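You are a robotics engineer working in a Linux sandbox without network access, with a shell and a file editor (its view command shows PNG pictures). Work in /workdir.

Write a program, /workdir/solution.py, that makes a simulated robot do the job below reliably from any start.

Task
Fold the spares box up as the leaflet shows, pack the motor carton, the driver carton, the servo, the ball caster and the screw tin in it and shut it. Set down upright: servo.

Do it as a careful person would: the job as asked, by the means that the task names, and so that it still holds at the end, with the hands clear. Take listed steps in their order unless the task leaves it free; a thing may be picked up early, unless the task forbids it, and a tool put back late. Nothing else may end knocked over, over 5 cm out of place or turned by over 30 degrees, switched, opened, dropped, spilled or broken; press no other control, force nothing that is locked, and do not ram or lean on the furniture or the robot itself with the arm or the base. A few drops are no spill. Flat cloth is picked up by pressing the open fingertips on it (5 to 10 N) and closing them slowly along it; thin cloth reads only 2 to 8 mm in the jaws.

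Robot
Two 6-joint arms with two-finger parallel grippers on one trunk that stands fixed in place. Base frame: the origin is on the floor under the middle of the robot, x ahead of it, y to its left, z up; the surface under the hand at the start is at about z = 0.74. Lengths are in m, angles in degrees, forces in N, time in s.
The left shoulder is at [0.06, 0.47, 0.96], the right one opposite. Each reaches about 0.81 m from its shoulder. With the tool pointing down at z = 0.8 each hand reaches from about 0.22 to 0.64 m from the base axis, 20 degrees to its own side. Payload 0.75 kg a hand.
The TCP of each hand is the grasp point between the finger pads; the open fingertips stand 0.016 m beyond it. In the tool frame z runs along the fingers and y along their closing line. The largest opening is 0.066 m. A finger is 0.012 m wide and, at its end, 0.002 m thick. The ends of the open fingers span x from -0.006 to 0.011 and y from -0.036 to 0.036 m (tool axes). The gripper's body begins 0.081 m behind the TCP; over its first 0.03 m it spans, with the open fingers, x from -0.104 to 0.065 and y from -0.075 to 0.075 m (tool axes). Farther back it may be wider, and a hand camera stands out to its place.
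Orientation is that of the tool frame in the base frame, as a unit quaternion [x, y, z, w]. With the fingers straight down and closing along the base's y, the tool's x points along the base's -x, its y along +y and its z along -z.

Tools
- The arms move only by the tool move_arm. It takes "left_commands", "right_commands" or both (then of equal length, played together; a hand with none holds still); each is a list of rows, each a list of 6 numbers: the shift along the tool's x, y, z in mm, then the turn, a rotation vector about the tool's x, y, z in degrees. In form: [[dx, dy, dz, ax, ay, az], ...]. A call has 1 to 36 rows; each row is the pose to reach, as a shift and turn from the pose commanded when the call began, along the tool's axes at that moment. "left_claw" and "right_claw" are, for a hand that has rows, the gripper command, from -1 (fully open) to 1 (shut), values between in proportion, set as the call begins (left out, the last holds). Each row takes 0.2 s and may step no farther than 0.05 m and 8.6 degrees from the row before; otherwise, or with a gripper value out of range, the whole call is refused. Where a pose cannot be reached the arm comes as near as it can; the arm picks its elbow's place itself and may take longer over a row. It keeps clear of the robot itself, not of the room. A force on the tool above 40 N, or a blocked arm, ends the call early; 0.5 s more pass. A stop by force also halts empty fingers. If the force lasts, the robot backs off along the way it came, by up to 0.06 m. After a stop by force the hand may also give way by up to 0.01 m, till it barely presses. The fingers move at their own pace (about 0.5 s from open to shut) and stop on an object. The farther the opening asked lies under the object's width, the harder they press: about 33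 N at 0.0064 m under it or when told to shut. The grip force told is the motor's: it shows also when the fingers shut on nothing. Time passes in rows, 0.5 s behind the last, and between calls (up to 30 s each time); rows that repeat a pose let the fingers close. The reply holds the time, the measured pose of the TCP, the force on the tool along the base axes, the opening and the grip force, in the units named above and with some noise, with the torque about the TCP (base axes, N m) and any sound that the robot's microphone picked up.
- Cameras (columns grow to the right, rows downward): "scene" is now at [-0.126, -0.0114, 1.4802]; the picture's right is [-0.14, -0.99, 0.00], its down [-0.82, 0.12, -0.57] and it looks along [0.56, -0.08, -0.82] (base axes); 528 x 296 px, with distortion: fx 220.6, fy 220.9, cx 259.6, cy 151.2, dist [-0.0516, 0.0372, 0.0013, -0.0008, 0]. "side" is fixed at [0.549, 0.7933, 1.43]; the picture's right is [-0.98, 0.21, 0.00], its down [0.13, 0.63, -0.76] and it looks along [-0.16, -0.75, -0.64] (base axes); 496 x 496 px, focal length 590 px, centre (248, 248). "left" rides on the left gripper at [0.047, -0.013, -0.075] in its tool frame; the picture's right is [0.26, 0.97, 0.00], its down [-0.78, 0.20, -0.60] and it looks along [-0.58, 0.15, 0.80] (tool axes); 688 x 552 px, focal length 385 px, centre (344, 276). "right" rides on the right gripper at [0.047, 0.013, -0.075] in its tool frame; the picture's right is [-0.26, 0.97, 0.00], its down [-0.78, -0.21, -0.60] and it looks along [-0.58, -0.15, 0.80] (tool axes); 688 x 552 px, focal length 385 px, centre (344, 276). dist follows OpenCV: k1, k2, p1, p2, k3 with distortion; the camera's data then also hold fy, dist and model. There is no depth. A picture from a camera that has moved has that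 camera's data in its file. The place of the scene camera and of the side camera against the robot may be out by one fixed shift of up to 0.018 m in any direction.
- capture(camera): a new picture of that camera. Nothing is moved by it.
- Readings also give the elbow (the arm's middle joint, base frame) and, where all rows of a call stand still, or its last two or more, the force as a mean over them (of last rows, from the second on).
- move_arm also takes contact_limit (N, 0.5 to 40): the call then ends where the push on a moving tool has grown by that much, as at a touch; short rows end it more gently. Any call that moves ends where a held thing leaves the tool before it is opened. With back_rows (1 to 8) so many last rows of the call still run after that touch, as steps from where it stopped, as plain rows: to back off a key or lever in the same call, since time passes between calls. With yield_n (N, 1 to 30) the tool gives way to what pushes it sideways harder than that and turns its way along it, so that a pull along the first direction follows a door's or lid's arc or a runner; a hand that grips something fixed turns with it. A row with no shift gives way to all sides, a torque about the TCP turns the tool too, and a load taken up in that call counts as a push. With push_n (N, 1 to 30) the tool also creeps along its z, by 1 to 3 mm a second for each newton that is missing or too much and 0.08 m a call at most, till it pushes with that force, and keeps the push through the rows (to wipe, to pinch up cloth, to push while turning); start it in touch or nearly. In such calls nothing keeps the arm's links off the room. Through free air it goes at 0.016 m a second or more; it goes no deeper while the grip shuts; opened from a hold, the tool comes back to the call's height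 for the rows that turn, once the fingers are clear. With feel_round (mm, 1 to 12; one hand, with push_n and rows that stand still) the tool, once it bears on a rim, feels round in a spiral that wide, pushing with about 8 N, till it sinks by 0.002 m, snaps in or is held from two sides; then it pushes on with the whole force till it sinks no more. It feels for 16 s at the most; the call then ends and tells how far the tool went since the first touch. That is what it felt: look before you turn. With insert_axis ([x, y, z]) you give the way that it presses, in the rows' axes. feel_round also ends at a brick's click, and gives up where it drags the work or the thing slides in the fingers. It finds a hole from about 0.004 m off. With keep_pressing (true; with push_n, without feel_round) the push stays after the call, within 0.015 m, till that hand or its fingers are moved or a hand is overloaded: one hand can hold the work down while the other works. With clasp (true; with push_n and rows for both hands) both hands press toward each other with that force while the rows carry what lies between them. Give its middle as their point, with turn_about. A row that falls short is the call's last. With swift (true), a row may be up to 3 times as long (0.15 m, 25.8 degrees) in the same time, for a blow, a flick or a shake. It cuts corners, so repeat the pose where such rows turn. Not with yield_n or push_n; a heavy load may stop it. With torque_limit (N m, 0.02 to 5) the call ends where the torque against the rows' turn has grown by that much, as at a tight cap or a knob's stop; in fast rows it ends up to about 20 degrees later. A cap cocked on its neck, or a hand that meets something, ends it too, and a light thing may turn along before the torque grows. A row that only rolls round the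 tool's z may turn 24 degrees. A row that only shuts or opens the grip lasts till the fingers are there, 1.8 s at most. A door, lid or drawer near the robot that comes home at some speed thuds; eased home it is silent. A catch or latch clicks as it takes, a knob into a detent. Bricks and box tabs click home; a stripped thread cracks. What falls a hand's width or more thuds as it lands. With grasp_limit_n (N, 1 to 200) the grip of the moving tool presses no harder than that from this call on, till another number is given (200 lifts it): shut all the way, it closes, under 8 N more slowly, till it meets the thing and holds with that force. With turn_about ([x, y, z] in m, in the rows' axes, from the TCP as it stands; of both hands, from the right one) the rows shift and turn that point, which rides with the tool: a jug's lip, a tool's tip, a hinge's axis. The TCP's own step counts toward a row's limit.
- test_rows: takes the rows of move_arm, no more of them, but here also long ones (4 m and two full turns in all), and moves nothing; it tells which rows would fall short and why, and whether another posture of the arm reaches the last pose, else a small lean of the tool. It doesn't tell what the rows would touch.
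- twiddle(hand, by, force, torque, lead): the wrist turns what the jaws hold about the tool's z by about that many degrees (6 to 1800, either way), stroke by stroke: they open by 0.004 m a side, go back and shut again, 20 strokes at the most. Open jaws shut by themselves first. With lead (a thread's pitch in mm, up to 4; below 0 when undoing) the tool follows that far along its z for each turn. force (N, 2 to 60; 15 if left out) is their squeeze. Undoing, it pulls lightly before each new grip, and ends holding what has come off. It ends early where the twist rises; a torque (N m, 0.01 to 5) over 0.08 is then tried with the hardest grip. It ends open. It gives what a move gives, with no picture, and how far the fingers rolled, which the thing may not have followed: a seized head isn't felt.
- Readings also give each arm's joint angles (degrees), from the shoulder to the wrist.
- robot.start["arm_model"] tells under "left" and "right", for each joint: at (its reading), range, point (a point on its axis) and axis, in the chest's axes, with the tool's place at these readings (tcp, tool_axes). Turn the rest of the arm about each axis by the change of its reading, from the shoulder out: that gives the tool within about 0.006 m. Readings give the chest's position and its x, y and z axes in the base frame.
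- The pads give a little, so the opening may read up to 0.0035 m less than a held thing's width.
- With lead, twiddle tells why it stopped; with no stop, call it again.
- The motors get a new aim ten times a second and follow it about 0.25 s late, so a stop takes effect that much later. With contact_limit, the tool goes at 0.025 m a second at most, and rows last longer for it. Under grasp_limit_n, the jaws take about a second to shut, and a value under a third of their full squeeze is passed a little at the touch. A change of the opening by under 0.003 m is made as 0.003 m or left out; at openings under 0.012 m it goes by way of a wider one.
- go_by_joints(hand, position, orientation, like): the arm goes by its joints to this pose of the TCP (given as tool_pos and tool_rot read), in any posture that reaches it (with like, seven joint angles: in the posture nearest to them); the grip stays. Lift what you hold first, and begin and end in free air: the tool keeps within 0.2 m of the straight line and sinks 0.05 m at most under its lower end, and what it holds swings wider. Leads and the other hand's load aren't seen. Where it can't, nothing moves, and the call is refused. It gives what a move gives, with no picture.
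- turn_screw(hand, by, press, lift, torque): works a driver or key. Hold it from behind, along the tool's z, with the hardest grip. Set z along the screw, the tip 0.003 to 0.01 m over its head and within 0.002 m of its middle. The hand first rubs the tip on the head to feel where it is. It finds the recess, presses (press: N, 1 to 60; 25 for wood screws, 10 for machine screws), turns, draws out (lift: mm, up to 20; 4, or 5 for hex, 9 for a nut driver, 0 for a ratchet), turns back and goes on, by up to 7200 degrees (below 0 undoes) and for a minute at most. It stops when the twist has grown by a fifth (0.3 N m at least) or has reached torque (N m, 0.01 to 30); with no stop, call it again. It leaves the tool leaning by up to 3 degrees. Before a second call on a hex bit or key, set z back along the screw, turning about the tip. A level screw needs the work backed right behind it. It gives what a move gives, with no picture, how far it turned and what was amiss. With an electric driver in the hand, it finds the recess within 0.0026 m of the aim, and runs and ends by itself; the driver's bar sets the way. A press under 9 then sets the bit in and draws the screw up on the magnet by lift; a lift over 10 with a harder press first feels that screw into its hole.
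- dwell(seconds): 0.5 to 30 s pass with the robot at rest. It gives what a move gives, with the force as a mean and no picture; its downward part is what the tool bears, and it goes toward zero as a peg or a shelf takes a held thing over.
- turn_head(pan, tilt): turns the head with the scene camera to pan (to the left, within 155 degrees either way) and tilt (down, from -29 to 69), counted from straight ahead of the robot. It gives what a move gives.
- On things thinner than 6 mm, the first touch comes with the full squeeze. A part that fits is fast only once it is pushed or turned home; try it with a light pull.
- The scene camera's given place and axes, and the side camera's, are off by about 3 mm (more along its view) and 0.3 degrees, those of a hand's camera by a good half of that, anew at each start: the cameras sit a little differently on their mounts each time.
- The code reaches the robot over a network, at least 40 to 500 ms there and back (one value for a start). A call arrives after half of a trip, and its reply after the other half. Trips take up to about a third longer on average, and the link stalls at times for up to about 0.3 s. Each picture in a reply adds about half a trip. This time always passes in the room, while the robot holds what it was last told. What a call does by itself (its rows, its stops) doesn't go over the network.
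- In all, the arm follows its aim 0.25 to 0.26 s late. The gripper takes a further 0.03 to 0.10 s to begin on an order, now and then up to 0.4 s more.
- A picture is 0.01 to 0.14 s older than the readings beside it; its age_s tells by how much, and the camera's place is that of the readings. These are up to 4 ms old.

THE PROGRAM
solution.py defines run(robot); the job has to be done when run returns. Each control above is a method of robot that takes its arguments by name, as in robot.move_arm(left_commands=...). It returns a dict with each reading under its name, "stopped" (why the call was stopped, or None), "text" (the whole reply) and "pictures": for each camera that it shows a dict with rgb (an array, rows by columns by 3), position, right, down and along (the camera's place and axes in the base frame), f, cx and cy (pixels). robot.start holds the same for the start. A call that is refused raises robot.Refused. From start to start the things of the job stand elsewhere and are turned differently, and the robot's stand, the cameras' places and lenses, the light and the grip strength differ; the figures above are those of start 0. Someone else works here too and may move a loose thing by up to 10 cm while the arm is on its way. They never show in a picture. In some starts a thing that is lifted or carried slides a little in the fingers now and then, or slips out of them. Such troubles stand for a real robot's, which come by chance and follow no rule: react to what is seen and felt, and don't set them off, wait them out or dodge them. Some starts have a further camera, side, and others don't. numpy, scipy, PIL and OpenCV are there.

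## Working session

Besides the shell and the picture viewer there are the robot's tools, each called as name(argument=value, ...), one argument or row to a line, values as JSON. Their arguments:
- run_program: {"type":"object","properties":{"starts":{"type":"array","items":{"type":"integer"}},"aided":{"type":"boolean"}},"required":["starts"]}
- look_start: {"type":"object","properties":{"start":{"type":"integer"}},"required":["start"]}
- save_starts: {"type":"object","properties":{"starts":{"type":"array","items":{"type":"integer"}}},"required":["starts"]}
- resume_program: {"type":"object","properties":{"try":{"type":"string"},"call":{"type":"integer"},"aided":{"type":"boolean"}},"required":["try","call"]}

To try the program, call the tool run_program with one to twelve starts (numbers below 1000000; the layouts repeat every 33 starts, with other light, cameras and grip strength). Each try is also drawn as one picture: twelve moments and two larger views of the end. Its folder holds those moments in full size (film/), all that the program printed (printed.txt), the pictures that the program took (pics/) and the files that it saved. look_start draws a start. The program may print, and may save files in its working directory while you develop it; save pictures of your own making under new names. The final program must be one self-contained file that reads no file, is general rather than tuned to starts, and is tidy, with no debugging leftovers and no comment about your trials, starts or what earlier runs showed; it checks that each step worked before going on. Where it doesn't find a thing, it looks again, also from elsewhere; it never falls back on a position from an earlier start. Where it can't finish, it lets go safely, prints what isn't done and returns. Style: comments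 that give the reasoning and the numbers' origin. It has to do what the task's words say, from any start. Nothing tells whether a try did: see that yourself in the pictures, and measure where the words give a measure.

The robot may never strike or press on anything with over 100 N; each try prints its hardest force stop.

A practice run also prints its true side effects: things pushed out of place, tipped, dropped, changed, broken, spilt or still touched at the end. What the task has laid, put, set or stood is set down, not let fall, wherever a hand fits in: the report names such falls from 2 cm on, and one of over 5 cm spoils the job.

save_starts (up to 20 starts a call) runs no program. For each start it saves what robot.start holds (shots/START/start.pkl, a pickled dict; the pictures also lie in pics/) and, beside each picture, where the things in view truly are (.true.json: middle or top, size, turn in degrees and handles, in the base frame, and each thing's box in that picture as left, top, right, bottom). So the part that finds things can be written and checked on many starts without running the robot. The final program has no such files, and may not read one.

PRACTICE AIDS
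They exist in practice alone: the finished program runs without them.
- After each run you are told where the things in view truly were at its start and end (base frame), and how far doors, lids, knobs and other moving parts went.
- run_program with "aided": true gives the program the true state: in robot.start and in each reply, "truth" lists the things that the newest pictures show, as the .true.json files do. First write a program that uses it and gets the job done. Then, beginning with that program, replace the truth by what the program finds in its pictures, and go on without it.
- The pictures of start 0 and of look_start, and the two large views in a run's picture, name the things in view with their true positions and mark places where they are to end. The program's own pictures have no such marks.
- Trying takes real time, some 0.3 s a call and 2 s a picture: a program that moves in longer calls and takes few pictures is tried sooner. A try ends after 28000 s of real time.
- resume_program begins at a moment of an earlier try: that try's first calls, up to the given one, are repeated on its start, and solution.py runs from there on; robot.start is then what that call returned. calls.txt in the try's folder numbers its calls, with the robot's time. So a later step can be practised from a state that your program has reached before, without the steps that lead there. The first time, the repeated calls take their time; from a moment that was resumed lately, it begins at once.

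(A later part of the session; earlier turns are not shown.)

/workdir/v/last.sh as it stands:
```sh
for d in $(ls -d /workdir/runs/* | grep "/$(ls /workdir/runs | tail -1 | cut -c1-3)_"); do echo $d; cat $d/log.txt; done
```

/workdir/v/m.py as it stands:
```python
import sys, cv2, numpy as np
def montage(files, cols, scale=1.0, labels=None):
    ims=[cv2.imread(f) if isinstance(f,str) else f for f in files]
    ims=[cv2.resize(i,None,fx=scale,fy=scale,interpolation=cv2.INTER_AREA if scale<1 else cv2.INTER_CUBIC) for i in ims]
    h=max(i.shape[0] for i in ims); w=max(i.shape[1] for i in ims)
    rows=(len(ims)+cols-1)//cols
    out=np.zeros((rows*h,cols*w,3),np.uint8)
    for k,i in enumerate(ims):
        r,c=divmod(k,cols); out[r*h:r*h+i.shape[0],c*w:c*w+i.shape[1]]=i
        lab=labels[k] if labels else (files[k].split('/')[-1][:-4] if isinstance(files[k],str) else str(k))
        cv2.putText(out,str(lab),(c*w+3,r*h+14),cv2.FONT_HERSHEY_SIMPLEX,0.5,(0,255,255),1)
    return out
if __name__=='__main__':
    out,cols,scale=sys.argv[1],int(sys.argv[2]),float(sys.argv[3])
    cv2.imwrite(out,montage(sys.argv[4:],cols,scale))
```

```bash
cd /workdir; sh v/last.sh | cut -c1-170 | grep -v -e " down " -e " shut " -e " press "
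```

```text
/workdir/runs/051_start20
76 calib s0.7 l3.2 l4.6 l3.0 l2.6 l1.9 l2.0 l2.3 l3.4 l2.2 l3.4 l2.3 r1.4 r3.3 r1.9 r3.3 r2.1 r3.1 r1.7 r2.1 r2.0 r3.6 r2.3 err(0.4 -0.1 0.1) t84
78 MARK calibrated t86
89 look err(1.5 -0.4 -0.2)  (0.397 0.154 -4)
100 look err(1.2 -0.3 -0.5)  (0.394 0.158 -3)
111 pinched (0.394 0.158 -4) tip[-113, 90, 21] F[-7, 15, 25] w54.1 nBE=48
112 # stopped in row 2 (left hand): the held thing left the tool; the commanded pose is now the measured one
118 look err(0.8 -0.0 -0.4) nBE=21/20 (0.397 0.153 -3)
125 ear grip (0.398 0.153 -3) tip[-114, 96, 5] F[1, -1, -1] w38.2 nBE=20
127 tipped (0.396 0.154 -4) tip[-102, 97, 22] F[-13, 5, 10] w38.2 nS=54
135 look err(0.1 -0.1 0.2) nS=28/27 nBE=20/20 (0.398 0.153 -4)
142 ear grip (0.408 0.166 2) tip[-109, 96, 5] F[-4, 4, 3] w32.6 nBE=13 nS=30
144 tipped (0.403 0.166 4 t1) tip[-95, 98, 15] F[-6, 3, 8] w13.0 back=-2 nBE=6 lid=2 nS=120
145 # stopped in row 1 (left hand): the held thing left the tool; the commanded pose is now the measured one
152 look err(-128.2 -134.7 -38.4) nS=80/71 nBE=19/14 (0.398 0.152 -4)
157 clamped (0.405 0.066 5) tip[-90, -2, 3] F[-4, 7, 9] w1.9 back=-0 nBE=8 lid=0 nW=1 nS=88 fBE=1
162 over (0.399 0.072 6 t1) tip[-90, -1, 7] F[-15, 11, 22] w2.2 back=-7 nBE=5 lid=5 nS=133 nFE=-2 front=2
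163 held (0.400 0.071 6 t1) tip[-90, -1, 6] F[-8, 6, 20] w2.1 back=-6 nBE=4
170 look err(1.7 -0.2 0.2) nS=81/79 nBE=21/13 (0.403 0.072 6)
170 MARK side t231
183 look err(1.8 -0.1 -0.1) nBE=21/13 (0.375 0.170 4)
194 pinched (0.374 0.171 4) tip[117, 91, 22] F[-14, 16, 23] w53.3 fBE=48
195 # stopped in row 2 (left hand): the held thing left the tool; the commanded pose is now the measured one
201 look err(1.9 -0.3 0.4) fBE=20/20 (0.376 0.167 4)
208 ear grip (0.376 0.167 3) tip[115, 98, 5] F[-3, 1, 0] w38.2 fBE=20
210 tipped (0.373 0.164 5) tip[101, 98, 19] F[5, -3, 6] w38.2 fBE=8 fS=52
217 look err(1.1 -0.1 -0.2) fS=26/24 fBE=15/16 (0.368 0.167 4)
222 ear grip (0.363 0.174 1) tip[111, 98, 4] F[5, -2, 0] w34.4 fBE=13 fS=25
224 tipped (0.363 0.174 0) tip[101, 98, 18] F[4, -1, 7] w33.4 back=-1 lid=1 fBE=10 fS=81
225 # stopped in row 10 (left hand): the held thing left the tool; the commanded pose is now the measured one
231 look err(1.4 -0.2 -0.4) fS=51/48 fBE=13/14 (0.378 0.175 1)
236 clamped (0.379 0.174 1) tip[94, 0, 3] F[6, -6, 14] w1.9 back=0 lid=0 nS=78 fBE=14 fS=88
239 over (0.377 0.169 4) tip[94, -1, 4] F[3, -3, 15] w2.6 fBE=0 fS=129 fFE=-1
240 held (0.377 0.169 4) tip[94, -1, 4] F[0, 0, 15] w2.2 fS=131
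247 look err(1.7 0.1 -0.4) fS=80/78 fBE=8/8 (0.380 0.171 4)
247 MARK side t356
260 look err(2.4 0.2 -0.0) fS=81/78 (0.355 0.180 4)
267 ear clamp (0.353 0.180 4) tip[90, 111, 27] F[-4, 1, 0] w1.9 fBE=8 fS=80
269 ear over (0.354 0.181 4) tip[70, 44, 29] F[1, 0, -1] w1.9 fBE=142 fS=86 nFE=-1
276 ear clamp (0.353 0.181 4) tip[94, -110, 26] F[-8, 5, 0] w1.9 fBE=80 fS=80 fFE=0
278 ear over (0.357 0.180 3) tip[70, -44, 29] F[-1, 0, -1] w1.9 fS=87 front=-2 inner=1 fFE=141
287 look err(3.3 -0.0 0.5) fS=84/78 fFE=80/80 fBE=80/80 (0.358 0.179 4)
287 MARK ears t437
299 look err(2.3 0.3 -0.2) fS=82/78 (0.387 0.171 -5)
306 ear clamp (0.387 0.172 -6) tip[-88, 110, 30] F[1, 0, 0] w1.9 nBE=14 fS=78 front=0 inner=-0 fFE=80
308 ear over (0.386 0.172 -6) tip[-70, 47, 28] F[-1, 5, 3] w1.9 nBE=142 nS=90
316 ear clamp (0.387 0.172 -6) tip[-97, -111, 26] F[-1, 1, 0] w1.9 nBE=80 nS=78 nFE=1
318 ear over (0.383 0.171 -4) tip[-70, -44, 28] F[0, 0, -1] w1.9 nS=87 nFE=140
327 look err(1.3 0.2 -0.2) nS=77/78 nFE=79/80 nBE=79/80 fS=81/78 (0.385 0.170 -5)
327 MARK ears t518
334 tipped (0.381 0.130 -3 t46) tip[-54, -14, 141] F[-4, 7, 1] w3.0 back=-1 nBE=91 nFE=81 front=33
341 look err(1.6 0.4 0.2) front=13/12 rim=1/-0 nS=77/80 nFE=79/82 nBE=79/85 (0.385 0.172 -4)
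353 third (0.392 0.081 1 t1) tip[-17, -125, 67] F[0, -5, -2] w0.0 back=0 nBE=84 nS=89 nFE=86 front=50 rim=8 inner=6
355 half (0.392 0.081 1) tip[-18, -111, 69] F[4, 1, -2] w44.0 nS=88 nFE=88 front=74 rim=6 inner=5 fFE=85
369 # stopped in row 3 (right hand): the held thing left the tool; the commanded pose is now the measured one
369 narrow (0.392 0.081 1) tip[-21, -65, 19] F[2, 2, 1] w26.2 inner=51
373 squeezed (0.394 0.082 1) tip[-16, -71, 13] F[-1, -5, -4] w8.3 nS=88 fS=88 front=90 rim=72 inner=108
374 squeezed (0.394 0.083 1) tip[-16, -71, 13] F[-1, -4, -3] w8.3 
383 look err(-1.0 0.3 -0.6) front=86/90 rim=80/70 inner=100/108 nFE=80/90 nBE=78/84 fFE=80/90 (0.393 0.082 1)
383 MARK front t597
393 tipped (0.381 0.149 0 t82) tip[0, 92, 153] F[1, 1, 0] w9.0 back=81 fBE=89 rim=75 inner=105
400 look err(-0.4 -0.2 -0.6) front=86/90 rim=79/70 inner=99/108 back=36/35 lid=2/2 nFE=80/90 fFE=81/90 fBE=79/84 (0.380 0.061 -1)
400 MARK back t633
411 wing clamp (0.382 0.059 -20) tip[-115, 199, 93] F[-3, -1, 0] w1.9 back=35 lid=2 nW=-0 fBE=84 rim=70 inner=110
412 wing over (0.381 0.060 -19) tip[-64, 193, 103] F[-1, 1, -1] w2.1 flap=-14 nW=145
420 look err(-0.8 1.9 -1.0) front=85/90 rim=79/70 inner=99/110 nS=86/88 nFE=81/90 nW=92/87 fFE=80/90 fBE=79/84 (0.382 0.061 -20)
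428 wing clamp (0.381 0.059 6) tip[113, 200, 93] F[-8, 0, 0] w1.9 flap=-1 nW=87 fW=14
429 wing over (0.382 0.060 6 t2) tip[66, 199, 99] F[-2, 3, -1] w2.6 flap=-13 lid=0 fW=143
437 look err(1.9 1.0 0.7) front=86/90 nW=92/87 fBE=79/84 fW=90/85 (0.384 0.060 7)
445 look err(-0.6 -1.0 -0.6) front=87/90 inner=113/108 nW=92/87 fBE=79/84 fW=89/85 (0.374 0.058 -7)
445 MARK wings t738
450 flap clamp (0.374 0.059 -6) tip[-1, 248, 121] F[-6, -1, 0] w1.9 flap=8 back=33 lid=3 fW=85 inner=108
451 flap over (0.374 0.057 -6 t2) tip[-1, 217, 119] F[-8, 10, 1] w1.9 flap=104
459 look err(-0.3 3.6 -0.6) front=86/90 inner=112/108 back=34/33 flap=80/61 nW=91/87 fBE=79/84 fW=89/85 (0.375 0.060 -7)
459 MARK flap t771
459 END t771
/workdir/runs/051_start25
74 calib s0.6 l4.5 l5.5 l2.6 l1.9 l1.0 l3.2 l2.0 l3.6 l3.1 l2.2 l2.1 r2.6 r3.3 r2.5 r2.0 r1.9 r2.4 r5.2 r3.7 r2.7 r1.2 r3.4 err(-1.4 -0.5 0.5) t74
76 MARK calibrated t76
87 look err(0.8 0.1 0.0)  (0.393 0.146 -11)
98 look err(1.2 0.9 -0.5)  (0.394 0.153 -7)
109 look err(1.5 0.1 -0.3)  (0.394 0.158 -4)
120 look err(1.4 0.4 -0.7)  (0.394 0.158 -3)
129 pinched (0.395 0.159 -3) tip[-116, 89, 22] F[-4, 13, 23] w55.1 nBE=50
130 # stopped in row 2 (left hand): the held thing left the tool; the commanded pose is now the measured one
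136 look err(1.4 0.3 -0.9) nBE=23/22 (0.395 0.156 -2)
141 ear grip (0.396 0.155 -2) tip[-115, 96, 5] F[2, -1, 0] w38.4 nBE=21
143 tipped (0.396 0.153 -3) tip[-102, 96, 22] F[-11, 5, 10] w38.4 nS=54
150 look err(0.7 0.2 -0.2) nS=29/27 nBE=20/21 (0.396 0.154 -3)
156 ear grip (0.399 0.155 -2) tip[-108, 98, 5] F[0, 1, 0] w35.7 nS=27
158 tipped (0.415 0.170 8) tip[-96, 95, 18] F[-7, 4, 11] w33.1 nS=82 nBE=22
159 # stopped in row 10 (left hand): the held thing left the tool; the commanded pose is now the measured one
165 look err(0.9 -0.4 -0.2) nS=49/47 nBE=17/18 (0.411 0.174 9)
170 clamped (0.410 0.173 9) tip[-94, 1, 3] F[3, -2, 13] w1.9 nS=88 nBE=18 fBE=1
174 over (0.393 0.157 -1) tip[-91, -1, 4] F[-9, 7, 16] w2.3 nS=128 nFE=-1 nBE=1
175 held (0.393 0.157 0) tip[-91, -1, 4] F[-3, 2, 15] w1.9 nS=131
182 look err(2.2 1.3 -0.6) nS=79/78 nBE=11/9 (0.390 0.158 -0)
182 MARK side t231
194 look err(2.1 0.8 -0.7) nBE=12/9 (0.375 0.169 4)
203 pinched (0.378 0.169 3) tip[118, 91, 21] F[-10, 15, 24] w52.1 fBE=45
204 # stopped in row 2 (left hand): the held thing left the tool; the commanded pose is now the measured one
210 look err(2.5 0.3 -0.3) nS=80/78 fBE=19/18 (0.378 0.166 3)
216 ear grip (0.380 0.166 3) tip[116, 98, 4] F[4, -2, 0] w38.4 fBE=18
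218 tipped (0.375 0.164 4) tip[101, 98, 19] F[4, -1, 6] w38.4 fBE=10 fS=52
226 look err(1.6 0.3 -0.3) nS=80/77 fS=26/24 fBE=14/14 (0.373 0.167 3)
232 ear grip (0.374 0.167 3) tip[111, 97, 4] F[4, -3, 0] w35.7 fBE=14 fS=24
234 tipped (0.372 0.169 3) tip[100, 98, 18] F[4, -1, 7] w35.0 back=-1 fBE=11 fS=78
241 look err(2.8 0.2 -0.4) nS=80/77 fS=42/39 fBE=13/14 (0.365 0.173 1)
246 clamped (0.373 0.171 1) tip[99, -1, 3] F[-2, 1, 12] w1.9 nS=76 back=0 fBE=15 fS=88
249 over (0.383 0.168 5) tip[99, -1, 4] F[0, 3, 15] w2.3 front=1 fBE=1 fS=129
250 held (0.383 0.168 5) tip[98, -1, 4] F[-1, 1, 15] w2.3 fS=131
257 look err(2.4 0.5 -0.4) fS=80/78 fBE=8/8 (0.385 0.171 4)
257 MARK side t344
270 look err(3.6 0.4 -0.0) fS=81/78 (0.354 0.181 4)
277 ear clamp (0.354 0.180 4) tip[91, 111, 26] F[1, 0, 0] w1.9 front=-0 fBE=7 fS=80
279 ear over (0.354 0.180 4) tip[68, 42, 29] F[1, -3, -1] w1.9 fBE=142 fS=86
286 ear clamp (0.355 0.180 4) tip[96, -113, 28] F[9, -9, 3] w1.9 fFE=-2 fBE=81 fS=79
288 ear over (0.356 0.180 3) tip[68, -45, 30] F[1, -2, -1] w1.9 fFE=141 fS=87
297 look err(5.0 0.2 0.4) fS=84/78 fFE=79/79 fBE=80/81 (0.358 0.177 4)
297 MARK ears t420
311 look err(4.4 1.0 0.0) fS=83/78 (0.390 0.170 -5)
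318 ear clamp (0.390 0.170 -5) tip[-93, 111, 30] F[-4, 4, 0] w1.9 nS=75 fFE=79 fS=78
320 ear over (0.391 0.170 -5) tip[-70, 48, 29] F[-3, 7, 2] w1.9 nS=89 nBE=141
328 ear clamp (0.392 0.170 -5) tip[-98, -111, 28] F[-2, 1, 0] w1.9 nS=76 nFE=1 nBE=80
330 ear over (0.389 0.169 -4) tip[-70, -43, 30] F[-1, 2, -1] w1.9 nS=87 nFE=140
339 look err(1.9 1.0 -0.7) nS=75/75 nFE=80/79 nBE=80/80 fS=81/78 (0.388 0.168 -4)
339 MARK ears t499
346 tipped (0.387 0.129 -2 t49) tip[-54, -14, 143] F[-3, 6, 1] w2.3 front=38 nFE=82 back=-1 nBE=92
353 look err(1.6 0.7 -0.6) front=19/20 rim=4/-0 nS=75/78 nFE=79/83 nBE=79/84 (0.388 0.170 -3)
File "/workdir/src/h_job.py", line 84, in fold_front | File "/workdir/src/f_fold.py", line 199, in hold_side | File "/workdir/src/f_fold.py", line 47, in come | File "/wo
355 END t530
/workdir/runs/051_start30
74 calib s0.3 l4.0 l3.9 l2.2 l3.0 l2.6 l1.5 l2.8 l2.0 l2.3 l2.8 l1.5 r2.4 r5.5 r2.6 r3.5 r2.5 r2.7 r2.6 r6.3 r2.5 r6.1 r2.5 err(2.3 -1.9 -0.3) t81
76 MARK calibrated t83
87 look err(-1.3 -0.8 0.8)  (0.396 0.154 3)
98 pinched (0.393 0.159 2) tip[-115, 91, 22] F[-6, 14, 23] w55.8 nBE=50
99 # stopped in row 2 (left hand): the held thing left the tool; the commanded pose is now the measured one
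105 look err(-1.4 -0.6 -0.1) nBE=22/22 (0.396 0.155 3)
110 ear grip (0.394 0.156 2) tip[-115, 96, 5] F[1, -2, -1] w38.2 nBE=21
112 tipped (0.393 0.157 2) tip[-102, 96, 22] F[-11, 5, 12] w38.2 nS=54
120 look err(-1.3 -0.5 0.9) nS=27/27 nBE=22/21 (0.397 0.155 3)
126 ear grip (0.397 0.159 3) tip[-108, 97, 5] F[0, 1, 0] w35.5 nS=27
128 tipped (0.411 0.181 16) tip[-97, 96, 18] F[-8, 5, 12] w32.3 nBE=22 nS=85
129 # stopped in row 8 (left hand): the held thing left the tool; the commanded pose is now the measured one
135 look err(-2.4 -0.6 0.4) nS=51/50 nBE=17/18 (0.408 0.178 16)
146 look err(-1.8 -0.8 0.3)  (0.405 0.158 7)
151 clamped (0.402 0.157 7) tip[-93, -1, 3] F[-4, 7, 9] w2.0 nBE=18 nS=89
154 over (0.391 0.159 -1) tip[-90, -1, 4] F[-11, 7, 13] w2.5 nBE=1 nFE=-1 nS=129 front=1
155 held (0.390 0.159 -1) tip[-90, -1, 4] F[-1, 1, 14] w2.0 nS=131
162 look err(-0.8 0.1 0.4) nS=83/78 nBE=8/9 (0.391 0.158 0)
162 MARK side t224
174 look err(-1.2 -1.0 0.4) nS=82/78 (0.374 0.170 4)
185 pinched (0.372 0.173 4) tip[115, 89, 21] F[-11, 14, 22] w55.8 fBE=49
186 # stopped in row 2 (left hand): the held thing left the tool; the commanded pose is now the measured one
192 look err(-0.6 -0.6 0.1) fBE=21/21 (0.375 0.166 4)
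199 ear grip (0.374 0.168 3) tip[116, 97, 4] F[5, -3, 0] w38.2 fBE=20
201 tipped (0.371 0.167 5) tip[101, 98, 19] F[4, -2, 6] w38.2 fBE=12 fS=52
209 look err(-0.3 -0.5 0.2) fS=26/25 fBE=16/16 (0.366 0.167 5)
216 ear grip (0.364 0.171 4) tip[110, 98, 5] F[-3, 1, 0] w35.5 fBE=16 fS=25
218 tipped (0.362 0.173 4) tip[100, 99, 18] F[4, -1, 8] w35.0 fBE=11 fS=78
225 look err(-1.5 -0.7 0.7) fS=43/40 fBE=15/16 (0.355 0.176 1)
230 clamped (0.359 0.178 1) tip[98, 0, 3] F[-1, -1, 15] w2.0 fBE=17 nS=77 fS=88
234 over (0.379 0.170 5) tip[98, -1, 4] F[0, 0, 16] w2.2 fBE=1 fS=129 fFE=-1
235 held (0.379 0.170 5) tip[98, 0, 4] F[0, -1, 15] w2.0 fS=131
243 look err(-0.8 -0.2 0.9) fS=80/78 fBE=8/9 (0.384 0.169 5)
243 MARK side t350
255 look err(-1.2 -0.5 0.9)  (0.353 0.180 5)
262 ear clamp (0.351 0.183 4) tip[91, 112, 29] F[-3, 2, 0] w1.8 fBE=8 fS=80 front=0
264 ear over (0.352 0.184 4) tip[71, 45, 29] F[3, 0, -1] w1.8 fBE=142 fS=87
271 ear clamp (0.352 0.184 5) tip[95, -110, 23] F[4, -3, 0] w1.8 fBE=81 fS=80 fFE=1
273 ear over (0.355 0.184 4) tip[70, -41, 26] F[2, -1, -3] w1.8 inner=1 fS=87 front=-1 fFE=140
282 look err(0.5 -1.1 0.6) fS=84/78 fFE=80/79 fBE=80/81 (0.358 0.180 4)
282 MARK ears t431
296 look err(0.8 -0.7 0.8) fS=83/78 (0.387 0.171 -5)
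303 ear clamp (0.385 0.173 -6) tip[-91, 111, 30] F[-2, 2, 2] w2.0 inner=0 nS=75 fS=78 front=0 fFE=79
305 ear over (0.385 0.173 -5) tip[-69, 47, 29] F[-2, 5, 3] w2.0 nBE=141 nS=89
312 ear clamp (0.385 0.173 -5) tip[-99, -110, 26] F[-1, 1, 0] w2.0 nBE=80 nFE=2 nS=76
314 ear over (0.383 0.172 -4) tip[-70, -43, 29] F[-1, 1, -1] w1.8 nFE=141 nS=87
323 look err(-0.4 -1.1 0.8) nS=77/75 nFE=80/80 nBE=80/80 fS=81/78 (0.385 0.169 -4)
323 MARK ears t516
330 tipped (0.381 0.133 -3 t50) tip[-54, -14, 140] F[1, -2, 1] w2.5 nBE=92 nFE=82 back=-1 nS=86 front=42
337 look err(-1.1 -0.4 0.7) front=21/22 rim=5/-0 nFE=80/83 nBE=80/84 fS=81/78 (0.386 0.169 -4)
348 third (0.389 0.082 0) tip[-17, -124, 68] F[5, 2, -2] w0.0 nBE=84 inner=6 nFE=86 back=0 nS=88 front=52 rim=7
350 half (0.389 0.082 0) tip[-18, -111, 69] F[-4, -4, -1] w43.7 nFE=88 front=75 fFE=85
364 narrow (0.389 0.083 0 t1) tip[-25, -64, 20] F[-13, -15, 0] w27.0 inner=53
366 # stopped in row 1 (right hand): the held thing left the tool; the commanded pose is now the measured one
367 squeezed (0.391 0.083 1 t2) tip[-20, -72, 16] F[-10, -14, -5] w8.3 inner=109 back=2 fS=88 front=90 rim=71
368 squeezed (0.391 0.084 1 t2) tip[-19, -72, 16] F[-5, -7, -5] w8.3 
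377 look err(-1.2 -0.4 0.7) front=86/90 rim=80/70 inner=100/108 nFE=80/90 nBE=79/84 fFE=81/90 (0.392 0.081 0)
377 MARK front t591
387 tipped (0.378 0.143 0 t86) tip[1, 92, 153] F[-2, 1, 1] w8.3 inner=107 back=84 fBE=89 rim=73
394 look err(-13.4 -39.5 2.7) front=86/78 rim=80/50 inner=100/59 back=17/84 lid=-7/-0 nS=87/82 nBE=79/84 fFE=81/88 fBE=81/84 (0.391 0.074 -2)
394 MARK back t629
405 # stopped in row 9 (left hand): the force on the tool passed its limit at 40 N (the readings are from after the stop); the commanded pose is now the measured one
406 wing clamp (0.403 0.121 -4) tip[-115, 232, 49] F[1, -2, 0] w0.0 inner=59 nFE=82 fBE=84 nS=82 fS=82 front=54 rim=50 fFE=82
407 wing over (0.438 0.075 -28) tip[-63, 228, 65] F[-2, 7, 3] w0.0 inner=51 nFE=87 lid=-8 nW=24 nS=78 front=59 rim=52 fFE=86
415 look err(11.9 -26.4 5.7) front=88/54 inner=59/52 back=15/84 nS=87/78 nFE=80/84 nBE=79/84 nW=64/12 fS=88/78 fFE=80/84 fBE=81/84 (0.442 0.049 -20)
422 wing clamp (0.440 0.081 -26) tip[114, 223, 45] F[9, 0, -4] w0.0 nFE=84 lid=-0 nW=12 flap=-1 fS=78 front=52 fFE=84
423 wing over (0.439 0.080 -25) tip[65, 222, 54] F[2, 0, -1] w0.0 
431 look err(10.4 -2.7 0.7) back=15/84 nFE=80/84 nBE=79/84 fFE=80/84 fBE=80/84 fW=88/0 (0.450 0.071 -25)
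439 look err(12.5 -2.4 -0.3) back=17/84 nFE=80/84 nBE=79/84 fFE=80/84 fBE=80/84 fW=87/0 (0.452 0.071 -26)
439 MARK wings t717
File "/workdir/src/h_job.py", line 108, in fold_flap | File "/workdir/src/f_fold.py", line 294, in crease_flap | File "/workdir/src/f_fold.py", line 47, in come | File "/
441 END t720
```

```bash
cd /workdir; tail -2 runs/051_start25/log.txt | cut -c150-; grep -n "^QUIET" v/x2.py; grep -i -c click runs/051_start*/calls.txt; sed -n 372,376p runs/051_start20/calls.txt | cut -c1-200; python v/t_look.py 051_start20 152 459 297 383
```

```text
, in come | File "/workdir/src/b_arm.py", line 247, in follow | File "/workdir/src/b_arm.py", line 155, in commands dev.GiveUp: the left arm cannot reach [0.291 0.202 0.771]

5:QUIET=('clock','left_','right_','chest','head pan','left joints allow','right joints allow','stops so far')
runs/051_start20/calls.txt:0
runs/051_start25/calls.txt:0
runs/051_start30/calls.txt:0
372 838.7 s move_arm
373 840.9 s move_arm
374 843.4 s move_arm
375 845.0 s move_arm
376 846.3 s move_arm
152 err(-128.2 -134.7 -38.4) nS=41>80/71 nBE=20>19/14 t1.8
383 err(-1.0 0.3 -0.6) front=90>86/90 rim=79>80/70 inner=100>100/108 nFE=79>80/90 nBE=79>78/84 fFE=80>80/90 t1.5
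459 err(-0.3 3.6 -0.6) front=87>86/90 inner=113>112/108 back=32>34/33 flap=62>80/61 nW=92>91/87 fBE=79>79/84 fW=89>89/85 t1.4
```

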